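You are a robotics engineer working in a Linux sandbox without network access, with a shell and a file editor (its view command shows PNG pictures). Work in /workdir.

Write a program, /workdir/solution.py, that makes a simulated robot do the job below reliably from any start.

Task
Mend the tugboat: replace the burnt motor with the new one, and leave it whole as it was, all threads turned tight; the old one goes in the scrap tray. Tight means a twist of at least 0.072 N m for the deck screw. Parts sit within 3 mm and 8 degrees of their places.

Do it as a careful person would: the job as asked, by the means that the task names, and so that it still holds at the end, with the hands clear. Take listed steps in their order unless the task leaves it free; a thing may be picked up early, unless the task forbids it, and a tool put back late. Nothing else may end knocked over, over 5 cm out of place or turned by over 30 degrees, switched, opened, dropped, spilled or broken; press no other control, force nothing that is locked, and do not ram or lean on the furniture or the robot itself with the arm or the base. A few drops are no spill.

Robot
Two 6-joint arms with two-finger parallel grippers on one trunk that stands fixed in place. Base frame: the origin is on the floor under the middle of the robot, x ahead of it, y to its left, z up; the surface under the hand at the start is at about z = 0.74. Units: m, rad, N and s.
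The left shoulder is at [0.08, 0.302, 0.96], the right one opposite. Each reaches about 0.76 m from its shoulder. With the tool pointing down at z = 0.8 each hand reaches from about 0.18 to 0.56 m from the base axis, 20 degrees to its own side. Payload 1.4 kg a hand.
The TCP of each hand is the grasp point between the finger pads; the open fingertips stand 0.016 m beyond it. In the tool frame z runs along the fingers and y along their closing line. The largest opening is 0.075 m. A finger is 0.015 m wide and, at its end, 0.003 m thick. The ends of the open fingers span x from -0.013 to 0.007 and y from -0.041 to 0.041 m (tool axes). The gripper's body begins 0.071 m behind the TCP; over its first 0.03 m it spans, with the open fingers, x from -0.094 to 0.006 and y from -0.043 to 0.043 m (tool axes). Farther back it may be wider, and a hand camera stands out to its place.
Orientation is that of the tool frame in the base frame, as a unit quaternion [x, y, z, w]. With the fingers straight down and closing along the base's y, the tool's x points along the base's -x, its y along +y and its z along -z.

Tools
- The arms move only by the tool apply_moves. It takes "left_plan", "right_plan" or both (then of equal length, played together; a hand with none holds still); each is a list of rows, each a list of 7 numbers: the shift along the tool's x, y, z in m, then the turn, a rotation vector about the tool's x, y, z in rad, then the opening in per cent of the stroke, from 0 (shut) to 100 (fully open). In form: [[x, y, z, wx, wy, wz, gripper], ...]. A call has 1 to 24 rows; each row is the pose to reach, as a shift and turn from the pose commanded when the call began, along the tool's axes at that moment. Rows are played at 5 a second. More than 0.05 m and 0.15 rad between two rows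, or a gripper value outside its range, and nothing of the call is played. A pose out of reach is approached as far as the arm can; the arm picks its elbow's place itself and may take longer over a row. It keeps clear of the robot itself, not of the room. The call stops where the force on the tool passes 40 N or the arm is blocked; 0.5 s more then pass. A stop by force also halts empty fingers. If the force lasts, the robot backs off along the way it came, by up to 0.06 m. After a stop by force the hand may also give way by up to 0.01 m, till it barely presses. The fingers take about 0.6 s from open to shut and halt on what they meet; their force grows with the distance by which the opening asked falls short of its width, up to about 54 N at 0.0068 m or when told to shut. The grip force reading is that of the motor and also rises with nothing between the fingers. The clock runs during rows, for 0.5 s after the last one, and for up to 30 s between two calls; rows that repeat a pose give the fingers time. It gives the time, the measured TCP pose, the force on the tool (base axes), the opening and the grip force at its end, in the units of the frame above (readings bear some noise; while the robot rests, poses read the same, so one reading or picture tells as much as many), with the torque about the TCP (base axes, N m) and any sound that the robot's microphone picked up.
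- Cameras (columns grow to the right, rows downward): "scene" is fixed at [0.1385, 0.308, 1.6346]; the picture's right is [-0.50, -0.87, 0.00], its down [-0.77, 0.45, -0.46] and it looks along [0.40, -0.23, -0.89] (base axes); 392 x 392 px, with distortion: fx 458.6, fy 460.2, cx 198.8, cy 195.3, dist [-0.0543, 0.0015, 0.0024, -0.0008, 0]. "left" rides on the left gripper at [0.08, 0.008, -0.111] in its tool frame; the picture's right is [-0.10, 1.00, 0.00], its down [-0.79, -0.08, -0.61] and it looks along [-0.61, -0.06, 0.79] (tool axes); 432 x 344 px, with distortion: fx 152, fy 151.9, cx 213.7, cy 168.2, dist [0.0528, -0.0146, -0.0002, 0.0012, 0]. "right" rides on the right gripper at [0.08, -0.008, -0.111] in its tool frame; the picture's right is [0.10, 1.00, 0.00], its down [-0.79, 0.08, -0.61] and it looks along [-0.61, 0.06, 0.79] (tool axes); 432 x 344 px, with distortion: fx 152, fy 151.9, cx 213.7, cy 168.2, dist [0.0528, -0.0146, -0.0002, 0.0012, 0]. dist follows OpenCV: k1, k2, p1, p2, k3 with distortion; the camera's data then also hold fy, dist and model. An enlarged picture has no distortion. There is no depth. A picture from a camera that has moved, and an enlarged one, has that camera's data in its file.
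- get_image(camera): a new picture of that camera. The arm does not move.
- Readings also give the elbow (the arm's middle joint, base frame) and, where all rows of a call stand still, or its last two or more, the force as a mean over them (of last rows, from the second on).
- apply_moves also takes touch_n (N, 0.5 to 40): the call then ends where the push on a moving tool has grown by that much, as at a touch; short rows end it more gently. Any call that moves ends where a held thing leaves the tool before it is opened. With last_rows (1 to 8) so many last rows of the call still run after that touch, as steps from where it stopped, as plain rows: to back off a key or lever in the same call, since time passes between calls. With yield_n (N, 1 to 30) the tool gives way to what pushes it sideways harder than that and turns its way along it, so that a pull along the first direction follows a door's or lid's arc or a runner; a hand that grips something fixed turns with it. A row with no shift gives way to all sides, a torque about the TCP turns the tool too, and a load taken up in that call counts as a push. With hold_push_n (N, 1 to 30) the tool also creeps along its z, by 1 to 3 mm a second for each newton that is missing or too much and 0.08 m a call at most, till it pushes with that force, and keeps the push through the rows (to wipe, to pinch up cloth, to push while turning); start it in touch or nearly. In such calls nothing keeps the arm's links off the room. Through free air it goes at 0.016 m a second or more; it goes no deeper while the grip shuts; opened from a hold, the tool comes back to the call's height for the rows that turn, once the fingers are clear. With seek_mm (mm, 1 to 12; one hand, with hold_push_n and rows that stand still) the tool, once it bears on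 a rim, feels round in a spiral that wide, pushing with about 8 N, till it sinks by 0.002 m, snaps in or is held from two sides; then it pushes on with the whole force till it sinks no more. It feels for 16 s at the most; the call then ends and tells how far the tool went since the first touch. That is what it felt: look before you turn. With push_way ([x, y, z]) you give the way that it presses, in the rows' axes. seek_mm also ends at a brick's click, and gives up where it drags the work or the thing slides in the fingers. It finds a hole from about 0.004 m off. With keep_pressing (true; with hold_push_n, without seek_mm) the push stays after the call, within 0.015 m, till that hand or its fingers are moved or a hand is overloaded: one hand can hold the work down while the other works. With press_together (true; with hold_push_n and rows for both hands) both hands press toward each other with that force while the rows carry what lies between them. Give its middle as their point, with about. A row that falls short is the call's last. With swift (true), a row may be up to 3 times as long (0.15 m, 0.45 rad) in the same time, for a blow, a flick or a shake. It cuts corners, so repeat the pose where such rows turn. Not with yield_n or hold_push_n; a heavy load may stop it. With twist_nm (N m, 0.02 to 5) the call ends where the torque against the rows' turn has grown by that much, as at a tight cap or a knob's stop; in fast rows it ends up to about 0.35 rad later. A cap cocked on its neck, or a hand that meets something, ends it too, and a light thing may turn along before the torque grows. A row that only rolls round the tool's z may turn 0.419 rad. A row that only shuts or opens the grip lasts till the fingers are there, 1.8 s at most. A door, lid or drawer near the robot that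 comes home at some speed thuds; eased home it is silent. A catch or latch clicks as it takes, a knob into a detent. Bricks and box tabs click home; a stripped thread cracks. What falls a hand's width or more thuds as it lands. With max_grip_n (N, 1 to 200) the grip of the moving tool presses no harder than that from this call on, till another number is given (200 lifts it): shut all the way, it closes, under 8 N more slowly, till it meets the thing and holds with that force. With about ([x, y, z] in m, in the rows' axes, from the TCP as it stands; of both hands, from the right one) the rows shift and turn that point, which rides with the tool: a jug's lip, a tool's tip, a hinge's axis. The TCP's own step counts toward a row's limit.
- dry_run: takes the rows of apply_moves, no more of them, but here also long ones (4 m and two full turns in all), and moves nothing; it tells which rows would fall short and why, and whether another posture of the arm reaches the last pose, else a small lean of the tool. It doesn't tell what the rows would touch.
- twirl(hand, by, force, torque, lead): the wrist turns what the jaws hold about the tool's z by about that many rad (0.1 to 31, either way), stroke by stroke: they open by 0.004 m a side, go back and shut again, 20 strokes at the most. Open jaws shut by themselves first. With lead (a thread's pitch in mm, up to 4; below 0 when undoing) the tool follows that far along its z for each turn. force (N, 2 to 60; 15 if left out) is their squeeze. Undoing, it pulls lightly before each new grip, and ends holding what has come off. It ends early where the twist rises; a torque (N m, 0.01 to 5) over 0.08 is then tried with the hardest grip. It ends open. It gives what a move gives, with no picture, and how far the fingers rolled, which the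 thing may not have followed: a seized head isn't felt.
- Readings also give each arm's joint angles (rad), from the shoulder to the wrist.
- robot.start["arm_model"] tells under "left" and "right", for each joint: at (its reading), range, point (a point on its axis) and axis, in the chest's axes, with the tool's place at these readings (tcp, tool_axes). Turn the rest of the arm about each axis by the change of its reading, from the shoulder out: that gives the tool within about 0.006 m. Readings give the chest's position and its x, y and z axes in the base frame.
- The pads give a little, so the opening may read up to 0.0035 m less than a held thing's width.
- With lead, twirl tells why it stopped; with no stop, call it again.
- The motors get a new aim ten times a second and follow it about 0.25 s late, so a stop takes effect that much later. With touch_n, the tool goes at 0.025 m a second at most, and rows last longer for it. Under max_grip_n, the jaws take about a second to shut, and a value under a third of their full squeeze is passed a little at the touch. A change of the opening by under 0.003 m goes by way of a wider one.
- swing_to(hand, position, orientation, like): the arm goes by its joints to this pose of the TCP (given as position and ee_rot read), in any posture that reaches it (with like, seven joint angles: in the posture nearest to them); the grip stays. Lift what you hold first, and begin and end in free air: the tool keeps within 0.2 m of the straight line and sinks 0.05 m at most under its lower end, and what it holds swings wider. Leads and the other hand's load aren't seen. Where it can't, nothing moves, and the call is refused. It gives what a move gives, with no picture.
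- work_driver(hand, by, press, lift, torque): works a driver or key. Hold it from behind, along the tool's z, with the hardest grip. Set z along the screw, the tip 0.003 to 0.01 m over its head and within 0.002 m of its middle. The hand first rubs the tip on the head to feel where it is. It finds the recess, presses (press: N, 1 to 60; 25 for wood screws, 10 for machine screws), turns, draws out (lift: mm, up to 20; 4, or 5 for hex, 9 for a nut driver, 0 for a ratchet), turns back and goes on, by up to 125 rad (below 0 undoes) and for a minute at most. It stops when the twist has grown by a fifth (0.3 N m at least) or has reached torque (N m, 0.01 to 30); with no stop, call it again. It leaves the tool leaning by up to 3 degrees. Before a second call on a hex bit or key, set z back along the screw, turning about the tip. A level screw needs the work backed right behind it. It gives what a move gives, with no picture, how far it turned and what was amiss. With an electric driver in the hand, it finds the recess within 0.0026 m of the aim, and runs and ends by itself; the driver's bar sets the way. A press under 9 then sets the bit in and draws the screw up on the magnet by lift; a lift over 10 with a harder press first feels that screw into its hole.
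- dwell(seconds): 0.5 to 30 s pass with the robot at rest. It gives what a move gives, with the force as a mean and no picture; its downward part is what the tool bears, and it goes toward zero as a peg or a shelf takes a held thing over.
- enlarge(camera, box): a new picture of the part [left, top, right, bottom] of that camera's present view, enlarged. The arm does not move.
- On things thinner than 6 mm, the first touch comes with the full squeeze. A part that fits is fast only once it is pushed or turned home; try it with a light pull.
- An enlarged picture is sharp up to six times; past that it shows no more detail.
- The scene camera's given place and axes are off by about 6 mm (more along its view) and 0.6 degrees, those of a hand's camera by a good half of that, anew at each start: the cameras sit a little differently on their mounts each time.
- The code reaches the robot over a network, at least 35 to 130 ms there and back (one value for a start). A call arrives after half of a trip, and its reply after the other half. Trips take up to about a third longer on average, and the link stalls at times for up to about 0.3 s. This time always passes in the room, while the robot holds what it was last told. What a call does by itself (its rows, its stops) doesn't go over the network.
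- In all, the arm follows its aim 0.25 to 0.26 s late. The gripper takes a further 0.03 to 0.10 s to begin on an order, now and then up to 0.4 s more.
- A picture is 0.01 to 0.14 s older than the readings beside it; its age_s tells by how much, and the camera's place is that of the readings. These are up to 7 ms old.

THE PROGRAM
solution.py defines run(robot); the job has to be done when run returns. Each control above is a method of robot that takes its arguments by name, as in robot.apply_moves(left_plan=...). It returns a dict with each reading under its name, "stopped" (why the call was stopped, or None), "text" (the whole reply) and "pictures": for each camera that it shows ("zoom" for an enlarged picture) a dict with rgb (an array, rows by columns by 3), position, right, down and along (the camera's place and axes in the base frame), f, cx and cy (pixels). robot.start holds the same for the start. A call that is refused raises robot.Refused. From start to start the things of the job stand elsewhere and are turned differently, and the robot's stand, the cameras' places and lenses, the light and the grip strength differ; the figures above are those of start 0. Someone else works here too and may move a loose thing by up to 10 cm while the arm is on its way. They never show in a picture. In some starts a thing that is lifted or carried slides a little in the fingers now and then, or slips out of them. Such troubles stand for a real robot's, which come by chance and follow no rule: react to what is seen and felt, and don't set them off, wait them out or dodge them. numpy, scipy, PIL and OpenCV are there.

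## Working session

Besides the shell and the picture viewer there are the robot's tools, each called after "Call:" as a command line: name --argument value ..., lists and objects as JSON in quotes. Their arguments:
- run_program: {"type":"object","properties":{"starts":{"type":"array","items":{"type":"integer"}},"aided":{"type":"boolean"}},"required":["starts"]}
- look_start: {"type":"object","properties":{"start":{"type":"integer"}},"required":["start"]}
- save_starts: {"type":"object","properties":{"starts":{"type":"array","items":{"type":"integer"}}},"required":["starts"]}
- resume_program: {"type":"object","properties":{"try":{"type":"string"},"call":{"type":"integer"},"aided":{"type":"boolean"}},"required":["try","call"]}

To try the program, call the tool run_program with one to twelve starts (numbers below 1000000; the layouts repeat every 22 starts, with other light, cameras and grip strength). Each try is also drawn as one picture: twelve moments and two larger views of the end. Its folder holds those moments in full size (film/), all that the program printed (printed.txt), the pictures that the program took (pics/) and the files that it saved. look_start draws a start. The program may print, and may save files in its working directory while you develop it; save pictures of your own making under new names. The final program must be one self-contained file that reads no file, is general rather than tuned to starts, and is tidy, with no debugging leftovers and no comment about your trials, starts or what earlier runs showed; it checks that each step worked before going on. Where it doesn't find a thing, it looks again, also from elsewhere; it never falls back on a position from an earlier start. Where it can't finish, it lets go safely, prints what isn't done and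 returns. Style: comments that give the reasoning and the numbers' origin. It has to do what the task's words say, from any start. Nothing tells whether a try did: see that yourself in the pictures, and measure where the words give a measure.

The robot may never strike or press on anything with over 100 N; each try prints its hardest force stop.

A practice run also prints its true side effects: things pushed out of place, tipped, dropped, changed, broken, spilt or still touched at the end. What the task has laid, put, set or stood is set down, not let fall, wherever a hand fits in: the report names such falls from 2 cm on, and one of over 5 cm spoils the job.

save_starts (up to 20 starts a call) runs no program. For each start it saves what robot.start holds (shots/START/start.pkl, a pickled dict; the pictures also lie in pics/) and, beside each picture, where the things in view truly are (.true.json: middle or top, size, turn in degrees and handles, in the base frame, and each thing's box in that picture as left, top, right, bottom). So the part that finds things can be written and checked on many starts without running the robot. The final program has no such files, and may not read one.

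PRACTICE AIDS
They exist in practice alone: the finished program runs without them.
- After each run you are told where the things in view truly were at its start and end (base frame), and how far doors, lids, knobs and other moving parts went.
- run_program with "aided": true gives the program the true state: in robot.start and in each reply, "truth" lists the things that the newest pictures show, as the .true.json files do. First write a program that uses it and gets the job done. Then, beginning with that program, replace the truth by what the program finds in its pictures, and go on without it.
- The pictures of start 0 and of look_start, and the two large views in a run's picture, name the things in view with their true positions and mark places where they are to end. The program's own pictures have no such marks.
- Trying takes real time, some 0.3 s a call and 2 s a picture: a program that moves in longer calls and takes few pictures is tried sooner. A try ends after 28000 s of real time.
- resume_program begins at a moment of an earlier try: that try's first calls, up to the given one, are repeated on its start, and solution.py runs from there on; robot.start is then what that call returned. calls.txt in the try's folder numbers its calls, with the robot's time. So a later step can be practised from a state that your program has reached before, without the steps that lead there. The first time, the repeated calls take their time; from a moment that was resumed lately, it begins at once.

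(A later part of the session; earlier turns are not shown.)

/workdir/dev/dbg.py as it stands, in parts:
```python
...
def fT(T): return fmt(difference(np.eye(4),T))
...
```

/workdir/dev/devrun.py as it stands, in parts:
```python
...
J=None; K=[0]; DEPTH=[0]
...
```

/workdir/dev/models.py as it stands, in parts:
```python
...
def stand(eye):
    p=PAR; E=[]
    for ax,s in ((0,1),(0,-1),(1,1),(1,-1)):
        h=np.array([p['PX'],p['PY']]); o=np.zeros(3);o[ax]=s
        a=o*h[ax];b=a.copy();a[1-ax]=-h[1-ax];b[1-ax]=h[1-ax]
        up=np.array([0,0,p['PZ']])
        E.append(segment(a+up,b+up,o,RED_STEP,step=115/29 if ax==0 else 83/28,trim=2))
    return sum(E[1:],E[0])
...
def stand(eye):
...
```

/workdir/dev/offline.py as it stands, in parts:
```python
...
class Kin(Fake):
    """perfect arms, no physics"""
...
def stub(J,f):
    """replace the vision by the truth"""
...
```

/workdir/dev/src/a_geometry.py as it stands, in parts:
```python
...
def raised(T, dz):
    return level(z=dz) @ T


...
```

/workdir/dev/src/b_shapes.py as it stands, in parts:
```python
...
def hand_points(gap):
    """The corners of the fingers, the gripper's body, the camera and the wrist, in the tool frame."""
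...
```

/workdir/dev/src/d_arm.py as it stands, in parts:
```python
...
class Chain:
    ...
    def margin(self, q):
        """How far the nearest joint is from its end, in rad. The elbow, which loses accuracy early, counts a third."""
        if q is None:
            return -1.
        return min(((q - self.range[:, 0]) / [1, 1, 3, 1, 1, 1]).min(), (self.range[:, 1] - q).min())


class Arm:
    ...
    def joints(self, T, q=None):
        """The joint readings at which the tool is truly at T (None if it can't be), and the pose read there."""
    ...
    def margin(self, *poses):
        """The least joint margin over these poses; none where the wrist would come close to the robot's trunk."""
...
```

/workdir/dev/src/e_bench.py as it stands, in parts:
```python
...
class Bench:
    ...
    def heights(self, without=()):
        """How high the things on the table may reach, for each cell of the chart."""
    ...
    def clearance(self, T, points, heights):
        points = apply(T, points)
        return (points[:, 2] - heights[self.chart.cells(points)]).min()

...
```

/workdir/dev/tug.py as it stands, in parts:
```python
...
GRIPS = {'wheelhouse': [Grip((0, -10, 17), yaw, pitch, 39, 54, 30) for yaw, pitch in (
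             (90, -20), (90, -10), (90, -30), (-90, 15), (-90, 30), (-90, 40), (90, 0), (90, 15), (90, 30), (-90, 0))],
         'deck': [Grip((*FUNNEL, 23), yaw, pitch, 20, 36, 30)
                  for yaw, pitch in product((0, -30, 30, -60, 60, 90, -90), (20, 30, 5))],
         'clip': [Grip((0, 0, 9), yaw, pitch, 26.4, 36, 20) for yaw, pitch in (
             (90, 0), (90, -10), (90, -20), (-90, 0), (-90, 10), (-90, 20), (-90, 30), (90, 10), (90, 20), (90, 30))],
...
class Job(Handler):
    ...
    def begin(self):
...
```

```bash
cd /workdir/dev; cat src/f_parts.py
```

```text
# ------------------------------------------------------------------------------------------------- handling the parts

class Grip:
    """One way to hold a part: the fingertips' place on it, the hand's yaw and pitch, and its width there."""

    def __init__(self, place, yaw, pitch, width, opening, force, in_boat=True, skew=0):
        self.place, self.width, self.opening, self.force, self.in_boat = place, width, opening, force, in_boat
        self.skew, self.pose = skew, tool_at(place, down(yaw + skew, pitch))  # of the tool, in the part's frame


def motor_grips():
    """Across the can, aft of the cradle's tabs, or (on the table only) from end to end. The tips clear the ground.

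    Far out the hand has to lean along the arm, however the motor lies; a skew grip then serves to bring it nearer.
    """
    for pitch, yaw in product((0, -10, 10, 20, -20, 30, 40, 47, 53), (90, -90, 0, 180)):
        z = -4 + 4 * abs(np.sin(np.radians(pitch)))
        if yaw % 180 == 0:
            yield Grip((0, 6, z), yaw, pitch, 37, 52, 15, False)
            continue
        yield Grip((0, 3.5, z), yaw, pitch, 19.3, 32, 25, -10 <= pitch <= 20 if yaw == 90 else 10 <= pitch <= 30)
        for skew in (15, -15, 28, -28, 40, -40, 55, -55, 72, -72) if pitch >= 30 else ():
            yield Grip((0, abs(skew) / 16, z), yaw, pitch, 19.3, 46 + abs(skew) / 8, 25, False, skew)


# The first grips of the snap-fit parts leave room for the right hand on the bow.
GRIPS = {'wheelhouse': [Grip((0, -10, 17), yaw, pitch, 39, 54, 30) for yaw, pitch in (
             (90, -20), (90, -10), (90, -30), (-90, 15), (-90, 30), (-90, 40), (90, 0), (90, 15), (90, 30), (-90, 0))],
         'deck': [Grip((*FUNNEL, 23), yaw, pitch, 20, 36, 30)
                  for yaw, pitch in product((0, -30, 30, -60, 60, 90, -90), (20, 30, 5))],
         'clip': [Grip((0, 0, 9), yaw, pitch, 26.4, 36, 20) for yaw, pitch in (
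             (90, 0), (90, -10), (90, -20), (-90, 0), (-90, 10), (-90, 20), (-90, 30), (90, 10), (90, 20), (90, 30))],
         'new motor': list(motor_grips()), 'burnt motor': list(motor_grips())}
# Where on the hull, and with what lean, the right hand keeps the boat down while these parts are pulled.
SNAP_FITS = {'wheelhouse': ((0, -57, 52), 55), 'clip': ((-2, -31, 50), 62)}


def backed(T, distance):
    """The tool pose drawn back along its fingers."""
    return T @ pose((0, 0, -distance))


class Handler(Bench):
    """Takes parts off the boat, lays them down, picks them up and puts them on."""
    HOVER = 50  # above a part's grip or seat: where the hand arrives, clear of everything on the boat
    LOW_HOVER = 36  # the same on the table, clear of the part itself and of the tray's rim
    holding = None  # the right hand's pose while it keeps the boat down

    def aim_at(self, arm, goal):
        """Come down in stages to a pose in the air near the boat, which may depend on what the looks show."""
        for _ in range(3):
            way = between(arm.aim, raised(goal(), 16), 10) + [raised(goal(), dz) for dz in (13, 10, 10)]
            arm.follow(way, free=False)
            seen = self.look(arm)
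            arm.creep(raised(goal(), 5))
            arm.creep(goal())
            if seen and np.linalg.norm(arm.astray[:2]) < 1.5:
                return
        if not seen:
            raise Failed(f'the {arm.name} hand does not make out the boat')

    def hold_boat(self, place, lean):
        """Press the right hand's shut fingertips on the boat, leaning far over to leave room for the left hand."""
        arm = self.right
        choices = [tool_at(apply(self.hull, place), down(yaw, lean) @ rot(UP * np.pi / 2)) for yaw in (55, 45, 65)]
        T = next((T for T in choices if arm.margin(T, raised(T, 45)) > .05), None)
        if T is None:
            raise Failed('the right hand does not reach the boat')
        self.out.discard(arm)
        self.swing(arm, backed(raised(T, 30), 25), 0)
        self.look(arm)
        self.aim_at(arm, lambda: raised(T, 10))
        arm.move(raised(T, -2), 3, free=False)
        arm.press(8)
        self.holding = T
        arm.press(22, 8)

    def release_boat(self):
        if self.holding is not None:
            T, self.holding = self.holding, None
            self.right.follow([raised(T, z) for z in (0, 5, 10, 17)] + [backed(raised(T, 25), d) for d in (0, 12, 25)])
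            self.rest(self.right)

    def close_on(self, arm, name, grip, where):
        """Shut the fingers on a part that stands at this pose. Returns whether they hold it."""
        arm.jaws(0, grip.force)
        extra = arm.gap - grip.width
        if not -3.5 < extra < 3.5 + abs(grip.skew) / 3:
            arm.jaws(grip.opening)
            return False
        # The fingers bring it to their middle and turn it their way, but for 4 degrees to each mm of extra width.
        T = inv(arm.true) @ where @ level(yaw=grip.skew - np.clip(grip.skew, -4 * abs(extra), 4 * abs(extra)))
        T[1, 3] -= apply(T, grip.place)[1]
        arm.load, arm.grip, arm.taken = (name, T), grip, T
        return True

    def check_load(self, arm):
        """Measure how the part sits in the fingers. Returns whether it is still much as it was taken.

        Each measurement starts from that pose, so that their errors do not add up. A part can only slide along the
        pads, mostly downward, and tip about the closing line; such poses have to fit clearly better to be believed.
        """
        name, T, best = arm.load[0], arm.taken, .45
        view = arm.lens.shoot(arm.eye, apply(arm.load[1], SHAPES[name].corners), 16,
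                              [Body(hand_shape(arm.gap), np.eye(4))])
        for tilts in ((), (0,), (.12, .24, .36), (-.12, -.24, -.36)):
            body = Body(SHAPES[name], T, (1.2, 1.2, 2.5, .04, .04, .06))
            if tilts:
                view.place_body(body, 12, [tool_at(TIP + sink * UP, rot([0, tilt, 0])) @ T
                                           for tilt, sink in product(tilts, range(-1, 12, 3))])
            view.fit([body], spans=(14, 9, 6, 4, 3, 2))
            if body.share > best and abs(body.T[1, 3] - T[1, 3]) < 3:
                best, arm.load = body.share + .1, (name, body.T)
            if best > .82:
                break
        self.note('load', name, round(best - .1, 2), difference(T, arm.load[1]))
        return best > .45 and (np.array(miss(T, arm.load[1])) < (4.5, 8)).all()

    def rise(self, arm, height=30):
        arm.follow([raised(arm.aim, dz) for dz in (3, 6, 10, 15, *np.linspace(22, height, 3), height)])

    # Choosing grips and places

    def ease(self, arm, grip, T, heights=None):
        """The arm's joint margin for a part at T, or -1 if the hand would touch something there."""
        if heights is not None and self.clearance(T @ grip.pose, hand_points(grip.opening), heights) < 0:
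            return -1
        tool = T @ (inv(arm.load[1]) if arm.load and grip is arm.grip else grip.pose)
        return arm.margin(tool, raised(tool, self.HOVER if heights is None else self.LOW_HOVER))

    def home_ways(self, name):
        """The grips with which the left hand can work on a part at its place in the boat; cramped ones come last."""
        eases = {grip: self.ease(self.left, grip, HOME[name]) for grip in GRIPS[name] if grip.in_boat}
        grips = sorted((grip for grip in eases if eases[grip] > .03), key=lambda grip: -min(eases[grip], .12))
        if not grips:
            raise Failed(f'the left hand does not reach the place of the {name}')
        return [(self.left, grip) for grip in grips]

    def takers(self, name, T, ways):
        """Those of the ways in which a loose part at T can be taken: straight grips and well bent arms first."""
        heights = self.heights([name])
        eases = {way: self.ease(*way, T, heights) for way in ways}
        return sorted((way for way in ways if eases[way] > .05),
                      key=lambda way: abs(way[1].skew) / 100 - min(eases[way], .2))

    def parking(self, name, arm, grip, ways):
        """A pose on the bare mat, near the boat, where this arm and grip can lay a part for one of the ways."""
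        shape, heights, free = SHAPES[name], self.heights([name]), self.chart.bare.copy()
        for body in self.known([name]):
            free &= ~self.chart.cover(apply(body.T, body.shape.corners), 0 if body.shape is STAND else 22)
        room = self.chart.distance(free)
        points = np.r_[shape.corners, box((-18, 0, 18), (-18, 0, 18), (0,)) + grip.place]
        turns = range(-150, 181, 30) if 'motor' in name else (0, 20, -20, 45, -45, 90, -90)
        spots = [(np.hypot(x + 40, y - 40) + abs(turn), x, y, turn)
                 for x, y, turn in product(range(-190, 150, 16), range(-300, 250, 16), turns)
                 if room[self.chart.cells(np.array([x, y]))] > 20]
        for _, x, y, turn in sorted(spots):
            T = level(x, y, -shape.corners[:, 2].min(), turn)
            if (room[self.chart.cells(apply(T, points))].min() > 14 and self.ease(arm, grip, T, heights) > .12
                    and any(self.ease(*way, T, heights) > .12 for way in ways)):
                return T
        return None

    def tray_spot(self, arm, grip):
        """A pose in the scrap tray, as near its middle as may be, where this arm and grip can lay the burnt motor.

        The hand reaches farther if the motor comes down on one end; the other end then drops by 15 mm at most.
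        """
        tray, heights = self.loose['scrap tray'], self.heights(['burnt motor'])
        outward = unit(tray[:2, 3] - arm.shoulder[:2])
        for shift, tilt, turn in product((0, 12), (0, .2, .4), (0, 20, -20, 45, -45, 70, -70)):
            T = level(*(tray[:2, 3] - shift * outward), 0, bearing(outward) + turn - hand_yaw(grip.pose))
            T = T @ pose(R=rot(-tilt * grip.pose[:3, 1]))
            T = raised(T, TRAY_FLOOR[0, 2] - apply(T, BURNT_MOTOR.corners)[:, 2].min())
            if self.ease(arm, grip, T, heights) > .1:
                return T
        return None

    # On the table

    def lay_down(self, arm, T):
        """Lower the load from just above until it stands at T, let go and rise.

        The height may be several mm off, so the hand goes on until it lags by more than friction accounts for.
        """
        name, G = arm.load[0], inv(arm.load[1])
        arm.follow(between(arm.aim, raised(T @ G, 12), 7) + between(raised(T @ G, 12), T @ G, 2), free=False)
        for _ in range(7):
            if arm.astray[2] < -2.4:
                break
            arm.move(raised(arm.aim, -2), 1, free=False)
        self.note('laid', name)
        self.loose[name], arm.load = level(*(arm.true @ inv(G))[:2, 3], T[2, 3], heading(arm.true @ inv(G))), None
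        arm.jaws(arm.grip.opening)
        self.rise(arm, self.LOW_HOVER - 4)

    def park(self, arm, ways):
        """Lay the load on the mat, where it can be taken again in one of these ways."""
        name, chosen = arm.load[0], None
        for _ in range(5):
            T = self.parking(name, arm, arm.grip, ways)
            if T is None:
                raise Failed(f'there is no room to put the {name} down')
            if chosen is not None and miss(T, chosen)[0] < 35 and miss(T, chosen)[1] < 25:
                break
            chosen = T
            self.travel(arm, raised(T @ inv(arm.load[1]), self.LOW_HOVER))
            self.check_load(arm)
            self.look(arm)
            self.chart.add(arm.shoot(screens=self.screens(arm)), self.known())
        arm.move(raised(T @ inv(arm.load[1]), self.LOW_HOVER))
        self.lay_down(arm, T)

    def pick_up(self, name, arm, grip):
        """Take a loose part, unless it turns out to lie elsewhere; then its new place is noted."""
        def goal(height=0):
            return raised(self.loose[name] @ grip.pose, height)
        self.travel(arm, goal(self.LOW_HOVER), grip.opening)
        self.look(arm)
        if not self.locate(arm, name, 16):
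            return self.find(name)
        if self.ease(arm, grip, self.loose[name], self.heights([name])) < .02:
            return None
        arm.move(goal(32), 8)
        arm.creep(goal(24))
        if not self.locate(arm, name, 6):
            return self.find(name)
        arm.creep(goal(14))
        arm.creep(goal())
        if self.close_on(arm, name, grip, self.loose[name]):
            self.chart.bare |= self.chart.cover(apply(self.loose.pop(name), SHAPES[name].corners), 15)
        self.rise(arm, self.LOW_HOVER - 4)
        return self.check_load(arm) if arm.load else self.find(name)

    def fetch(self, name, wanted):
        """Get a part into a hand in one of the ways that wanted() lists, laying it elsewhere first if need be."""
        for _ in range(10):
            ways, arm = wanted(), next((arm for arm in (self.left, self.right) if arm.load), None)
            if arm and (arm, arm.grip) in ways:
                return arm
            if arm:
                self.park(arm, ways)
                continue
            way = next(iter(self.takers(name, self.loose[name], ways)), None)
            if way is None:
                others = self.takers(name, self.loose[name], list(product((self.left, self.right), GRIPS[name])))
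                way = next((way for way in others if self.parking(name, *way, ways) is not None), None)
            if way is None:
                raise Failed(f'neither hand can take the {name} where it lies')
            self.pick_up(name, *way)
        raise Failed(f'the {name} could not be picked up')

    def scrap(self):
        """Lay the burnt motor in the scrap tray; where the left hand does not reach that, the right one takes over."""
        def wanted():
            holder = [(arm, arm.grip) for arm in (self.left, self.right) if arm.load]
            return ([way for way in holder if self.tray_spot(*way) is not None]
                    or [way for way in product((self.left, self.right), GRIPS['burnt motor'])
                        if way[1].opening < 40 and self.tray_spot(*way) is not None])
        for _ in range(6):
            arm = self.fetch('burnt motor', wanted)
            T, before = self.tray_spot(arm, arm.grip), self.loose['scrap tray']
            self.travel(arm, raised(T @ inv(arm.load[1]), self.LOW_HOVER))
            self.check_load(arm)
            self.look(arm)
            if not self.locate(arm, 'scrap tray', 25):
                self.find('scrap tray')
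                continue
            T = pose(self.loose['scrap tray'][:3, 3] - before[:3, 3]) @ T
            if arm.margin(raised(T @ inv(arm.load[1]), self.LOW_HOVER)) > .02:
                arm.move(raised(T @ inv(arm.load[1]), self.LOW_HOVER - 4), 8)
                return self.lay_down(arm, T)
        raise Failed('the hand does not get to the scrap tray')

    # On the boat

    def take_off(self, name, hold=None, seat=None):
        """Pull a part straight up off the boat with the left hand; hold says where the right one keeps the boat."""
        (arm, grip), seat = self.home_ways(name)[0], HOME[name] if seat is None else seat

        def goal(height=0):
            return raised(self.hull @ seat @ grip.pose, height)
        self.travel(arm, goal(self.HOVER), grip.opening)
        self.look(arm)
        if hold:
            self.hold_boat(*hold)
        for _ in range(3):
            self.aim_at(arm, lambda: goal(24))
            arm.creep(goal(), 5)
            if self.close_on(arm, name, grip, self.hull @ seat):
                break
            self.rise(arm, 40)
        else:
            raise Failed(f'the fingers do not get hold of the {name}')
        self.fitted.remove(name)
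        # The snap fits let go at 10 to 12 N.
        if hold and not any('pop' in arm.press(-force, 4 - force) or arm.true[2, 3] > goal(6)[2, 3]
                            for force in (8, 12, 16, 20, 24)):
            raise Failed(f'the {name} does not come off')
        arm.follow(between(arm.aim, goal(14), 3) + [goal(height) for height in (19, 25, 31, 38, 38)], free=False)
        self.release_boat()
        self.check_load(arm)
        self.look(arm)

    def seat_of(self, arm, name):
        """The pose in the hull of a part that is at or near its place, by a hand's camera; None if it isn't seen."""
        others = [(SHAPES[n], HOME[n]) for n in self.fitted - {name} if name != 'wheelhouse' or n == 'deck']
        screens = [*arm.screens(), *self.screens(arm), Body(CLOSED_HULL, self.hull, riders=others)]
        start, best = self.hull @ HOME[name], (.45, None)
        view = arm.shoot(apply(start, SHAPES[name].corners), 14, screens)
        for height in (0, 4, 8):
            body = Body(SHAPES[name], raised(start, height), (2, 2, 2, .08, .08, .08))
            view.fit([body], spans=(14, 9, 6, 4, 3, 2))
            if body.share > best[0]:
                best = body.share + .05, inv(self.hull) @ body.T
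        return best[1]

    def put_on(self, name, wary):
        """Lower the load into its place, press it home and let go. Returns whether it was heard to snap in.

        It stays in the hand if it twice comes to rest too high or, when wary, if it has slid in the fingers.
        """
        arm, clear = self.left, 10 if 'motor' in name else 16  # mm above its seat at which it begins to enter

        def goal(height=0):
            return raised(self.hull @ HOME[name], height) @ inv(arm.load[1])
        self.travel(arm, goal(self.HOVER - 5))
        for _ in range(2):
            self.look(arm)
            if not self.check_load(arm) and wary:
                break
            self.aim_at(arm, lambda: goal(clear + 3))
            arm.creep(goal(clear - 3), 2)
            heard, force = arm.move(goal(), 2, free=False), 0
            self.note('down', name)
            while force < (24 if name in SNAP_FITS and 'snap' not in heard else 8):
                heard += arm.press(force + 4, force)
                force += 4
            arm.press(2, force)
            if 'snap' not in heard:
                self.look(arm)
                self.check_load(arm)
            self.note('pressed', name, difference(self.hull @ HOME[name], arm.true @ arm.load[1]))
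            if 'snap' in heard or arm.true[2, 3] < goal(2)[2, 3]:
                arm.load = None
                arm.jaws(arm.grip.opening)
                self.fitted.add(name)
                self.rise(arm, 40)
                return 'snap' in heard
            self.rise(arm, 36)
        return False
```

```bash
cd /workdir/dev; cat src/g_job.py; cat devrun.py; cat dbg.py
```

```text
# ------------------------------------------------------------------------------------------------------------ the job

class Job(Handler):
    LEANS = (20, 28)  # degrees; the first keeps the fingers' slanted backs off the funnel, the second reaches farther
    SCREW_OPENING = 20  # clear of the 8 mm head and of the deck's rim, 15 mm from the aft screw
    SCREW_POINT = TIP + (3, 0, 0)  # of the leaning fingertips, the part that comes lowest
    THREAD = 1800  # degrees from free to seated: 4 mm of thread with a pitch of 0.8 mm
    FULL_GRIP = 200  # lifts the limit on the grip

    def __init__(self, robot):
        super().__init__(robot)
        self.lean, self.seated = self.LEANS[0], {}  # how high each screw's head was seen before it was undone

    def begin(self):
        for arm in (self.right, self.left):
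            self.rest(arm)
        self.find_stand()
        for arm in (self.right, self.left):
            arm.calibrate()
        self.survey()
        for name in ('scrap tray', 'new motor'):
            self.find(name)

    # Screws

    def on_screw(self, screw, yaw, z):
        return tool_at(apply(self.hull, (*SCREWS[screw], z)), down(yaw, self.lean), self.SCREW_POINT)

    def reach_screw(self, screw):
        """Bring the left hand over a screw. Returns the yaws, at most 150 degrees apart, between which it can turn."""
        for self.lean in self.LEANS:
            good = [yaw for yaw in range(-120, 91, 5) if self.left.margin(self.on_screw(screw, yaw, 56)) > .11]
            yaws = max(np.split(good, np.flatnonzero(np.diff(good) > 5) + 1), key=len)
            if len(yaws) > 22:
                break
        if len(yaws) < 13:
            raise Failed(f'the left hand cannot turn the {screw} screw')
        middle, half = yaws.mean(), min(np.ptp(yaws), 150) / 2
        self.travel(self.left, self.on_screw(screw, middle, 90), self.SCREW_OPENING)
        self.look(self.left)
        self.left.move(self.on_screw(screw, middle, 68), 10)
        return middle - half, middle + half

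    def arc(self, screw, start, end, z, step=8.):
        count = int(np.ceil(abs(end - start) / step))
        return [self.on_screw(screw, yaw, z) for yaw in np.linspace(start, end, 1 + count)[1:]]

    def hop(self, screw, yaw):
        """Lift the open fingers clear of the head and turn them to this yaw."""
        arm, now = self.left, hand_yaw(self.left.aim)
        poses = [self.on_screw(screw, now, z) for z in (58, 64, 66) if z > apply(arm.aim, self.SCREW_POINT)[2]]
        arm.follow(poses + self.arc(screw, now, yaw, 66, 19) + [self.on_screw(screw, yaw, 63)], swift=True)

    def stroke(self, screw, start, end, z, force, look):
        """Go down round a screw's head, grip, turn while pressing down, and let go.

        Returns the angle by which the fingers turned while they held it, and the twist against them at the end.
        """
        arm = self.left
        self.hop(screw, start)
        if look:
            self.look(arm)
        arm.follow([self.on_screw(screw, start, z + dz) for dz in (6, 3, 1, 0, 0)], free=False)
        arm.jaws(0, force)
        before, turned, twist = arm.true, 0, 0
        if 6 < arm.gap < 10:
            z = min(z + 1, apply(before, self.SCREW_POINT)[2])
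            arm.follow(self.arc(screw, start, end, z), 4.5, free=False)
            turned, twist = abs(np.degrees(difference(before, arm.true)[5])), arm.value('torque')[2]
        self.note('turned', screw, turned, twist)
        arm.jaws(self.SCREW_OPENING)
        return turned, twist

    def head_height(self, screw, yaw):
        """How high a screw's head is: where the line of sight to it passes the screw's axis. None if it isn't seen."""
        arm, axis = self.left, np.array(SCREWS[screw])
        for turn in (0, -25, -50):
            self.hop(screw, yaw + turn)
            self.look(arm)
            cap = Body(SCREW_CAP, self.hull @ level(*axis, 57), (1, 1, 0, 0, 0, 0))
            view = arm.shoot(cap.T[:3, 3], 14)
            view.place_body(cap, 5, [cap.T])
            view.fit([cap], spans=(6, 4, 3, 2))
            eye, place = apply(inv(self.hull), [view.camera[:3, 3], cap.T[:3, 3]])
            ray = place - eye
            nearest = eye + ray * ((axis - eye[:2]) @ ray[:2]) / (ray[:2] @ ray[:2])
            self.note('head', screw, cap.share, nearest)
            if cap.share > .4 and np.linalg.norm(nearest[:2] - axis) < 2.5:
                return nearest[2]
        raise Failed(f'the {screw} screw is not to be seen in its hole')

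    def undo(self, screw):
        """Turn a screw out of its thread; it stays standing in the deck's hole, its head 4 mm higher."""
        low, high = self.reach_screw(screw)
        self.seated[screw], turned, angle, needed = self.head_height(screw, high), 0, 1, self.THREAD + 100
        for count in range(60):
            force = self.FULL_GRIP if turned < 200 else 25
            angle, _ = self.stroke(screw, low, high, 53, force, count % 4 == 0 or not angle)
            turned += angle
            if turned > needed:
                short = self.seated[screw] + 4 - self.head_height(screw, high)
                if short < 1.3:  # about twice the camera's error
                    return self.rise(self.left)
                needed = turned + min(short, 4) / 4 * self.THREAD
                if needed > 3 * self.THREAD:
                    break
        raise Failed(f'the {screw} screw does not come loose')

    def tighten(self, screw):
        """Run a screw in and go on until the pads slip on its head under the full grip.

        They slip at about 0.19 N m, well over the 0.072 asked for and short of what strips the thread. Friction in the
        joints shows in the torque too, so the twist is taken as its rise over the strokes in which the screw ran free.
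        """
        low, high = self.reach_screw(screw)
        turned, angle, free, twists = 0, 1, [], []
        for count in range(60):
            force = 25 if turned < .75 * self.THREAD else self.FULL_GRIP
            z = max(53, 55.5 - 4 * turned / self.THREAD)
            angle, torque = self.stroke(screw, high, low, z, force, count % 4 == 0 or not angle)
            turned += angle
            if angle and force < self.FULL_GRIP:
                free.append(torque)
            elif angle:
                twists.append(torque - np.median(free))
            # One reading may be some 0.04 N m off, so two have to agree, unless the first is well clear of that.
            tight = sum(twist > .1 for twist in twists) > 1 or max(twists[:-1], default=0) > .15
            if tight or turned > 2.5 * self.THREAD:
                break
        if not tight or self.head_height(screw, high) > self.seated[screw] + 2:
            raise Failed(f'the {screw} screw does not go tight')
        self.rise(self.left)

    # Parts

    def remove(self, name):
        if name in self.fitted:
            self.take_off(name, SNAP_FITS.get(name))
            self.park(self.left, [(self.left, self.left.grip)])

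    def scrap_motor(self):
        if 'burnt motor' in self.fitted:
            self.take_off('burnt motor')
        self.scrap()

    def install(self, name):
        """Fetch a part and put it on; take it off again as long as it does not sit within 3 mm and 8 degrees."""
        for count in range(7):
            if name not in self.fitted:
                self.fetch(name, lambda: self.home_ways(name))
                if self.put_on(name, count < 2):
                    return
            if self.left.load:  # laid down, it can be taken with a fresh grip
                self.park(self.left, self.home_ways(name))
                continue
            self.look(self.left)
            seat = self.seat_of(self.left, name)
            self.note('seat', name, seat is not None and difference(HOME[name], seat))
            if seat is None:
                raise Failed(f'the {name} is not to be seen in its place')
            if (np.array(miss(seat, HOME[name])) < (2.7, 7)).all():
                return
            self.take_off(name, None, seat)
        raise Failed(f'the {name} does not sit in its place')

    def note(self, *a):
        pass

    def steps(self):
        return [('find the boat, the tray and the new motor', self.begin),
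                ('take the wheelhouse off', lambda: self.remove('wheelhouse')),
                ('undo the aft screw', lambda: self.undo('aft')),
                ('undo the fore screw', lambda: self.undo('fore')),
                ('take the deck off', lambda: self.remove('deck')),
                ('take the clip off', lambda: self.remove('clip')),
                ('put the burnt motor in the scrap tray', self.scrap_motor),
                ('put the new motor in', lambda: self.install('new motor')),
                ('put the clip on', lambda: self.install('clip')),
                ('put the deck on', lambda: self.install('deck')),
                ('tighten the aft screw', lambda: self.tighten('aft')),
                ('tighten the fore screw', lambda: self.tighten('fore')),
                ('put the wheelhouse on', lambda: self.install('wheelhouse')),
                ('move the hands clear', lambda: self.rest(self.left))]
"""development wrapper: logs, overlays, snapshots"""
from dbg import *
import traceback, os
TIMES=[]
class Spy:
    def __init__(s,robot,n=0): s.r=robot; s.start=robot.start; s.n=n; s.truth={}; s.Refused=robot.Refused; s.note(robot.start); s.pics=0
    def note(s,r):
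        T=r.get('truth') or []
        for name in {t['name'] for t in T if 'centre' in t}: s.truth[name]=[dict(t,at=s.n) for t in T if t['name']==name and 'centre' in t]
    def __getattr__(s,name):
        f=getattr(s.r,name)
        def g(**k):
            t=time.time(); r=f(**k); s.note(r); TIMES.append((name,len(k.get('left_plan') or k.get('right_plan') or ()),time.time()-t,r.get('clock'),list(r.get('pictures') or ())))
            s.pics+=name in('enlarge','get_image'); s.n+=1
            for l in r['text'].split('\n'):
                if any(w in l for w in ('heard','out of reach','would meet','stopped','left the')): print(f'   #{s.n} ! {l[:200]}')
            return r
        return g
J=None; K=[0]; DEPTH=[0]
def spy(): return J.link.robot
def origin():
    p=J.link.stand[:2,3]; return np.r_[np.round((p-[15,26])/50)*50+[15,26],740]
DATA=[]
def rec(s,r,*a,**k): DATA.append((s.name,s.chain,s.command,s.read,s.q,s.value('force'),s.value('torque'),k.get('free',True)))
def where(*names):
    for n,ts in spy().truth.items():
        if any(x in n for x in names):
            for t in sorted(ts,key=lambda t:t['centre'][1]):
                print(f"   T@{t['at']}",n,1000*np.array(t['centre'])-origin(),'yaw',t['yaw'],'tilt',t['tilt'],np.array(t['foot_top_z'])*1000-740)
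def state(arm,tag=''):
    print(f'   #{spy().n} {tag} {arm.name} tip',apply(arm.true,TIP),'off',fmt(difference(arm.aim,arm.true)),'F',np.array(arm.value('force')),'M',np.round(arm.value('torque'),2).tolist(),'gap %.1f ff %.1f'%(arm.gap,arm.value('finger_force')))
def hook(cls,name,after):
    f=getattr(cls,name)
    def g(s,*a,**k):
        r=f(s,*a,**k); after(s,r,*a,**k); return r
    setattr(cls,name,g)
def trace(cls,*names):
    for name in names:
        if not hasattr(cls,name): continue
        def mk(f,name):
            def g(s,*a,**k):
                print(f'#{spy().n} '+'.'*DEPTH[0]+name,*[x.name if isinstance(x,Arm) else fT(x) if getattr(x,"shape",0)==(4,4) else x for x in a if not callable(x) and not isinstance(x,list)])
                DEPTH[0]+=1
                try: return f(s,*a,**k)
                finally: DEPTH[0]-=1
            return g
        setattr(cls,name,mk(getattr(cls,name),name))
def onfit(v,r,bodies,*a,**k):
    K[0]+=1; txt=' '.join(f'{b.matched}/{b.seen}' for b in bodies)
    cv2.imwrite(f'v{K[0]:03d}.jpg',draw(v,bodies,1.5,f'v{K[0]} #{spy().n} {txt}')[:,:,::-1],[1,88])
    pickle.dump((v.rgb,v.f,v.centre,v.camera,[b.T for b in bodies]),open(f'v{K[0]:03d}.pkl','wb'))
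    print(f'      v{K[0]} {txt} cam',fmt(r[0]),'body',fT(bodies[-1].T))
OUT=sys.stdout
def say(*a): print(*a,file=OUT); print(*a)
Grip.__repr__=lambda g:f'Grip(place {np.round(g.place,1)} {fT(g.pose)} w{g.width} skew{g.skew})'
def install():
    sys.stdout=open('log.txt','w',buffering=1)
    hook(View,'fit',onfit); hook(Arm,'press',lambda s,r,*a,**k: state(s,f'press{a}')); hook(Job,'check_load',lambda s,r,a,*b,**k: (print('   load',a.load and fT(inv(a.load[1]))),where('hull',a.load[0] if a.load else 'hull')))
    hook(Arm,'calibrate',lambda s,r: print('   eye',s.name,s.eye[:3,3]))
    hook(Arm,'jaws',lambda s,r,*a,**k: state(s,'jaws'))
    hook(Arm,'move',lambda s,r,*a,**k: state(s,'move'))
    
    trace(Job,'travel','rest','find','find_stand','survey','hold_boat','release_boat','take_off','park','lay_down','pick_up','put_on','undo','tighten','check_load','scrap','fetch')
    def note(s,*a):
        a=[fmt(x) if getattr(x,'shape',0)==(6,) else round(float(x),2) if isinstance(x,float) else x for x in a]
        state(s.left,'NOTE '+' '.join(map(str,a)))
        if a[0] in('turned','head'): where('deck screw')
        if a[0] in('seat','pressed'): where('hull',a[1])
    Job.note=note
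def snapshot(tag):
    r=J.link.robot; J.link.robot=None
    pickle.dump((J,r.n,r.truth),open(f'snap_{tag}.pkl','wb')); J.link.robot=r
    (say if tag in('fail',13) else print)(f'SNAP {tag} at call {r.n} pics {r.pics} clock',J.link.reading.get('clock'))
def start(robot):
    global J
    install(); J=Job(Spy(robot)); return J
def resume(robot,run,tag):
    global J
    install(); J,n,truth=pickle.load(open(f'/workdir/runs/{run}/snap_{tag}.pkl','rb')); J.link.robot=Spy(robot,n); J.link.robot.truth=truth
    J.__dict__.setdefault('seated',{'aft':55.5,'fore':55.5})
    return J
def steps(first=0,last=99):
    try:
        for k,(text,f) in enumerate(J.steps()):
            if first<=k<=last:
                print('=====',k,text); f(); snapshot(k)
                where('hull','deck','wheelhouse','motor','clip','scrap')
        return True
    except Exception as e: traceback.print_exc(file=sys.stdout); say('FAIL',repr(e)); snapshot('fail')
    finally: chartpic(); pickle.dump(TIMES,open('times.pkl','wb'))
def chartpic():
    h=J.heights(); save(cv2.resize(np.dstack([np.clip(h*2.5,0,255),J.chart.bare*120,~J.chart.seen*150]).astype('u1')[::-1,::-1],None,fx=2,fy=2,interpolation=0),'chart.png')

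def zoom(arm,points,margin,name,b=None,k=1.5):
    v=arm.shoot(points,margin); im=cv2.resize(v.rgb,None,fx=k,fy=k,interpolation=cv2.INTER_CUBIC)
    save(tile([im,draw(v,b,k,name)],2) if b else im,name+'.png'); pickle.dump((v.rgb,v.f,v.centre,v.camera,J.hull,arm.true),open(name+'.pkl','wb')); return v
def truepose(name):
    t=spy().truth.get({'deck':'boat deck','clip':'motor clip'}.get(name,name))
    if not t: return '?'
    t=t[0]; return f"T@{t['at']} {1000*np.array(t['centre'])-origin()} yaw {t['yaw']-90} tilt {t['tilt']}"
_install=install
def install():
    _install()
    def loc(s,r,arm,name,*a): print('   LOC',name,r,fT(s.loose[name]@level(0,4.2*('motor' in name))),truepose(name),'unsure %.1f elbow %.2f'%(arm.unsure,arm.q[2]))
    hook(Job,'locate',loc)
    hook(Job,'find',lambda s,r,name: print('   FOUND',name,fT(s.loose[name]@level(0,4.2*('motor' in name))),truepose(name)))
def gname(g): return f'Grip(yaw {hand_yaw(g.pose)-g.skew:.0f} pitch {np.degrees(np.arcsin(-g.pose[2,0])):.0f} skew {g.skew})'
Grip.__repr__=gname
import sys; sys.path.insert(0,'/workdir/dev')
import tug, numpy as np, cv2, pickle, time, copy
from tug import *
np.set_printoptions(precision=1, suppress=True, linewidth=170)
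def draw(v,bodies,s=2,text=''):
    im=cv2.resize(v.rgb,None,fx=s,fy=s,interpolation=cv2.INTER_CUBIC)
    for b in bodies:
        P,goal,n,w=v.matches(b,bodies,2); u=v.pixels(apply(b.T,P))
        for x,g in zip(u,(w>0)&(np.abs(((goal-u)*n).sum(1))<1.5)):
            cv2.circle(im,tuple(int(round(16*((a+.5)*s-.5))) for a in x),14,(0,255,255) if g else (255,0,0),-1,cv2.LINE_AA,4)
    cv2.putText(im,text,(4,im.shape[0]-6),0,.5,(255,0,255),1,cv2.LINE_AA)
    return im
def fmt(e): return '(%.1f %.1f %.1f | %.1f %.1f %.1f)'%(*e[:3],*np.degrees(e[3:]))
def fT(T): return fmt(difference(np.eye(4),T))
def tile(ims,cols):
    h=max(i.shape[0] for i in ims);w=max(i.shape[1] for i in ims);rows=(len(ims)+cols-1)//cols
    W=np.zeros((h*rows,w*cols,3),np.uint8)
    for k,i in enumerate(ims): W[h*(k//cols):h*(k//cols)+i.shape[0],w*(k%cols):w*(k%cols)+i.shape[1]]=i
    return W
def save(im,name='/workdir/dev/a.png'): cv2.imwrite(name,np.ascontiguousarray(im[:,:,::-1]))
```

```bash
cd /workdir/dev; cat offline.py plan_test.py t.py ed.py build.sh; ls; cat /workdir/solution.py; ls /workdir /workdir/shots | head -60
```

```text
"""fake robot from a saved start: enlarge is emulated by resampling the start picture"""
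import sys,pickle,json; sys.path.insert(0,'/workdir/dev')
import numpy as np, cv2
class Fake:
    def __init__(s,n):
        s.start=pickle.load(open(f'/workdir/shots/{n}/start.pkl','rb')); s.truth={}; s.n=0
        for c in ('scene','left','right'):
            for t in json.load(open(f'/workdir/shots/{n}/pics/000_{c}.true.json'))['things']:
                if 'centre' in t: s.truth[t['name']]=t
    def enlarge(s,camera,box):
        s.n+=1
        p=s.start['pictures'][camera]; h,w=p['rgb'].shape[:2]; k=w/(box[2]-box[0])
        K=np.array([[p['f'],0,p['cx']],[0,p['fy'],p['cy']],[0,0,1]]); N=np.array([[p['f']*k,0,(p['cx']-box[0])*k],[0,p['f']*k,(p['cy']-box[1])*k],[0,0,1]])
        m=cv2.initUndistortRectifyMap(K,p['dist'],None,N,(w,h),cv2.CV_32FC1)
        return {'pictures':{'zoom':dict(rgb=cv2.remap(p['rgb'],*m,cv2.INTER_CUBIC),f=N[0,0],cx=N[0,2],cy=N[1,2])}}

import tug
from tug import *
class Kin(Fake):
    """perfect arms, no physics"""
    class Refused(Exception): pass
    def __init__(s,n):
        super().__init__(n); s.r=dict(s.start); s.rows=0; s.log=[]
        s.chain={a:Chain(s.start['arm_model'][a],pose((0,0,960))) for a in('left','right')}
    def apply_moves(s,left_plan=None,right_plan=None,**k):
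        r=dict(s.r,text='',stopped=None)
        for a,plan in(('left',left_plan),('right',right_plan)):
            if plan is None: continue
            assert 1<=len(plan)<=24; s.rows+=len(plan)+3
            T0=pose(1000*np.array(r[a+'_position']),Rotation.from_quat(r[a+'_ee_rot']).as_matrix()); q=np.array(r[a+'_joint angles'])[Chain.USED]; P=T0
            for row in plan:
                T=T0@pose(1000*np.array(row[:3]),rot(row[3:6])); m=miss(P,T); P=T
                assert m[0]<58*(3 if k.get('swift') else 1) and m[1]<11*(3 if k.get('swift') else 1),m
                q2=s.chain[a].solve(T,q)
                if q2 is None: r['text']='out of reach'; print('OUT OF REACH'); break
                q=q2
            r[a+'_position']=T[:3,3]/1000; r[a+'_ee_rot']=Rotation.from_matrix(T[:3,:3]).as_quat(); r[a+'_joint angles']=np.insert(q,2,0); r[a+'_finger_gap']=row[6]*.00075
        s.r=r; return r
def stub(J,f):
    """replace the vision by the truth"""
    b=1000*np.array(f.truth['tugboat hull']['centre'][:2])
    def place(n,z):
        t=f.truth[n]; return level(*(1000*np.array(t['centre'][:2])-b),z,t['yaw']-90)
    def find_stand():
        old=J.link.stand; J.link.stand=level(*b,740); J.hull=np.eye(4)
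        for a in(J.left,J.right): a.aim=inv(J.link.stand)@old@a.aim
    def survey():
        c=J.chart; c.seen[:]=True; c.bare[:]=True
        c.bare&=~c.cover(apply(place('cross screwdriver',0),box((-17,17),(-102,102),(0,))),5)
        c.bare&=~c.cover(box((75,145),(159,249),(0,)),3)
        c.bare&=~c.cover(box((max(190,place('new motor',0)[0,3]+35),400),(-230,230),(0,)))
    def find(n):
        if n=='new motor' and n not in J.loose: J.loose[n]=place(n,7.5)@level(0,-4.2,0)
        if n=='scrap tray': J.loose[n]=place(n,0)@level(yaw=90)
    J.find_stand,J.survey,J.find=find_stand,survey,find
    J.look=lambda *a,**k:True
    J.locate=lambda *a,**k:True
    J.check_load=lambda *a,**k:True
    J.chart.add=lambda *a:None
    for a in(J.left,J.right):
        a.calibrate=lambda:None; a.shoot=lambda *a,**k:None
    def close_on(arm,name,grip,where):
        arm.jaws(grip.width); arm.load,arm.grip=(name,inv(arm.true)@where@level(yaw=grip.skew)),grip; return True
    J.close_on=close_on
    J.offset=lambda *a:(0,0)
    for a in(J.left,J.right): a.press=lambda *a,**k:'pop snap'
from dbg import *
from offline import *
import traceback
from multiprocessing import Pool
def one(S):
    f=Kin(S); J=Job(f); stub(J,f); t=time.time(); out=f'{S}: '
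    J.undo=J.tighten=lambda s: (r:=J.reach_screw(s),J.notes.append([*r,J.lean]) if len(J.notes)<4 else 0,J.hop(s,r[1]),J.hop(s,r[0]),J.rise(J.left)); J.seat_of=lambda a,n: HOME[n]
    J.notes=[]
    ld=J.lay_down
    def lay(arm,T,*a,**k): J.notes.append(f'{arm.name[0]}:{arm.load[0][:5]}({T[0,3]:.0f},{T[1,3]:.0f},{heading(T):.0f})'); return ld(arm,T,*a,**k)
    J.lay_down=lay
    pu=J.pick_up
    def pick(name,arm,grip): J.notes.append(f'{arm.name[0]}^{name[:5]}[{hand_yaw(grip.pose)-grip.skew:.0f},{np.degrees(np.arcsin(-grip.pose[2,0])):.0f},{grip.skew}]'); return pu(name,arm,grip)
    J.pick_up=pick
    try:
        for text,g in J.steps(): g()
    except Exception as e: out+=f'FAIL at {text}: {e!r} '+(traceback.format_exc()[-300:] if not isinstance(e,Failed) else '')
    return out+' '.join(str(n if isinstance(n,str) else [int(x) for x in n]) for n in J.notes)+f' rows {f.rows} {time.time()-t:.0f}s'
if __name__=='__main__':
    for r in Pool(2).imap(one,[int(a) for a in sys.argv[1:]] or range(22)): print(r)
from dbg import *
from offline import *
np.set_printoptions(precision=3)
f=Kin(10); J=Job(f); stub(J,f); J.begin(); a=J.left; c=a.chain
print(c.zero,c.range,c.points,c.axes,c.tool,sep='\n'); print('in tool',apply(inv(c.tool),c.points),c.axes@c.tool[:3,:3],sep='\n')
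T=J.loose['new motor']; h=J.heights(['new motor']); print(fT(T))
R=[]
for arm in (J.left,J.right):
  for i,g in enumerate(GRIPS['new motor']):
    m=arm.margin(T@g.pose,raised(T@g.pose,36))
    if m>-.1: print(arm.name,i,g.skew,'m %.2f'%m,'clear %.1f'%J.clearance(T@g.pose,hand_points(g.opening),h),arm.joints(T@g.pose)[0])
def sub(f,a,b,c=1):
    f='/workdir/dev/src/'+f; s=open(f).read(); assert s.count(a)>=1,(f,a); assert c==0 or s.count(a)==1,('many',f,a); open(f,'w').write(s.replace(a,b))
def block(f,start,end,new):
    """replace from the line holding start up to (not including) the line holding end"""
    f='/workdir/dev/src/'+f; s=open(f).read(); assert s.count(start)==1,(f,start,s.count(start)); i=s.rfind('\n',0,s.index(start))+1
    j=len(s) if end is None else s.rfind('\n',0,s.index(end,s.index(start)+len(start)))+1
    open(f,'w').write(s[:i]+new+s[j:])
#!/bin/bash
cd /workdir/dev; cat src/[a-z]_*.py > tug.py; python3 -m pyflakes tug.py 2>/dev/null; awk 'length>120{print "long line " NR}' tug.py
__pycache__
a.png
build.sh
dbg.py
devrun.py
ed.py
fin.pkl
hand.py
lib.py
m0.png
m1.png
models.py
mont.py
offline.py
plan_test.py
reach.py
shape.py
src
t.py
t_load.py
t_tray.py
tools.py
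tug.py
vis.py
import sys; sys.path.insert(0,'/workdir/dev')
import devrun as D
from dbg import *
def run(robot):
    J=D.start(robot); arm=J.right
    for a in (J.right,J.left): J.rest(a)
    J.find_stand(); J.left.calibrate(); J.right.calibrate(); J.survey()
    arm.jaws(40)
    for pitch in (40,55,60,66):
        T=tool_at((190,-400,0),down(8,pitch))
        D.say(pitch,fT(T),arm.margin(T))
        J.travel(arm,raised(T,70)); arm.move(raised(T,45),5); out=[]
        for k in range(25):
            z=apply(arm.true,TIP)[2]; arm.move(raised(arm.aim,-2.5),1.3,free=False); out.append(z-apply(arm.true,TIP)[2])
            if k>2 and sum(out[-2:])<1.5: break
        D.say(np.array(out))
        D.say(pitch,'tip',apply(arm.true,TIP),'lowest',apply(arm.true,hand_points(40))[:,2].min(),arm.value('force'),arm.value('torque'),fmt(difference(arm.aim,arm.true)))
        J.scene.shoot(inv(J.link.stand)@J.scene.pose,apply(arm.true,hand_points(40)),10)
        J.rise(arm,50)
/workdir:
dev
pics
runs
shots
solution.py
start0

/workdir/shots:
0
1
10
11
12
13
14
15
16
17
18
19
2
20
21
3
4
5
6
7
8
9
```

```bash
cd /workdir/dev; cat > t.py <<'E'
from dbg import *
from offline import *
import devrun
np.set_printoptions(precision=2)
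f=Kin(10); J=Job(f); stub(J,f); J.begin(); a=J.left; c=a.chain
T=J.loose['new motor']; h=J.heights(['new motor']); print(fT(T), J.link.stand[:3,3])
for fitted in ({'wheelhouse','deck','clip','burnt motor'},set()):
  J.fitted=fitted; h=J.heights(['new motor'])
  for arm in (J.left,J.right):
    for i,g in enumerate(GRIPS['new motor']):
      m=arm.margin(T@g.pose,raised(T@g.pose,36))
      if m>-.1: print(arm.name,g,'m %.2f'%m,'clear %.1f'%J.clearance(T@g.pose,hand_points(g.opening),h),arm.joints(T@g.pose)[0])
E
python3 t.py; python3 plan_test.py 10
```

```text
(151.4 -50.8 7.5 | 0.0 0.0 175.0) [515.  76. 740.]
left Grip(yaw 90 pitch 47 skew 40) m -0.01 clear 2.0 [ 0.34  1.44  0.51  0.47  1.13 -0.45]
left Grip(yaw 90 pitch 47 skew 55) m 0.10 clear -29.1 [ 0.38  1.3   0.81  0.23  1.34 -0.22]
left Grip(yaw 90 pitch 47 skew 72) m 0.12 clear -62.1 [0.44 1.27 0.88 0.17 1.6  0.02]
left Grip(yaw 180 pitch 47 skew 0) m 0.07 clear -62.1 [0.49 1.34 0.74 0.29 1.87 0.29]
left Grip(yaw 90 pitch 53 skew 40) m 0.11 clear -2.1 [ 0.32  1.32  0.83  0.17  1.08 -0.42]
left Grip(yaw 90 pitch 53 skew 55) m 0.18 clear -45.1 [ 0.37  1.23  1.04 -0.02  1.31 -0.2 ]
left Grip(yaw 90 pitch 53 skew 72) m 0.20 clear -78.1 [ 0.44  1.21  1.09 -0.08  1.6   0.02]
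left Grip(yaw -90 pitch 53 skew -72) m 0.03 clear -45.1 [0.56 1.42 0.61 0.36 2.17 0.54]
left Grip(yaw 180 pitch 53 skew 0) m 0.16 clear -78.1 [0.51 1.25 0.98 0.02 1.9  0.26]
right Grip(yaw -90 pitch 53 skew -40) m 0.09 clear -18.6 [ 0.43  1.35  0.78  0.11  1.29 -0.22]
right Grip(yaw -90 pitch 53 skew -55) m 0.13 clear -2.1 [ 0.48  1.3   0.89  0.02  1.54 -0.03]
right Grip(yaw -90 pitch 53 skew -72) m 0.11 clear -45.1 [0.54 1.33 0.82 0.08 1.82 0.19]
left Grip(yaw 90 pitch 47 skew 40) m -0.01 clear 2.0 [ 0.34  1.44  0.51  0.47  1.13 -0.45]
left Grip(yaw 90 pitch 47 skew 55) m 0.10 clear -26.1 [ 0.38  1.3   0.81  0.23  1.34 -0.22]
left Grip(yaw 90 pitch 47 skew 72) m 0.12 clear -41.1 [0.44 1.27 0.88 0.17 1.6  0.02]
left Grip(yaw 180 pitch 47 skew 0) m 0.07 clear -41.1 [0.49 1.34 0.74 0.29 1.87 0.29]
left Grip(yaw 90 pitch 53 skew 40) m 0.11 clear -2.1 [ 0.32  1.32  0.83  0.17  1.08 -0.42]
left Grip(yaw 90 pitch 53 skew 55) m 0.18 clear -42.1 [ 0.37  1.23  1.04 -0.02  1.31 -0.2 ]
left Grip(yaw 90 pitch 53 skew 72) m 0.20 clear -57.1 [ 0.44  1.21  1.09 -0.08  1.6   0.02]
left Grip(yaw -90 pitch 53 skew -72) m 0.03 clear -42.1 [0.56 1.42 0.61 0.36 2.17 0.54]
left Grip(yaw 180 pitch 53 skew 0) m 0.16 clear -57.1 [0.51 1.25 0.98 0.02 1.9  0.26]
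right Grip(yaw -90 pitch 53 skew -40) m 0.09 clear -18.6 [ 0.43  1.35  0.78  0.11  1.29 -0.22]
right Grip(yaw -90 pitch 53 skew -55) m 0.13 clear -2.1 [ 0.48  1.3   0.89  0.02  1.54 -0.03]
right Grip(yaw -90 pitch 53 skew -72) m 0.11 clear -42.1 [0.54 1.33 0.82 0.08 1.82 0.19]
10: FAIL at put the new motor in: Failed('neither hand can take the new motor where it lies') l:wheel(-94,36,0) [-90, 60, 20] [-95, 35, 20] l:deck(-190,36,0) l:clip(-78,116,0) l:burnt(-158,180,0) r^burnt[90,47,0] r:burnt(100,-227,-75) rows 1174 9s
```

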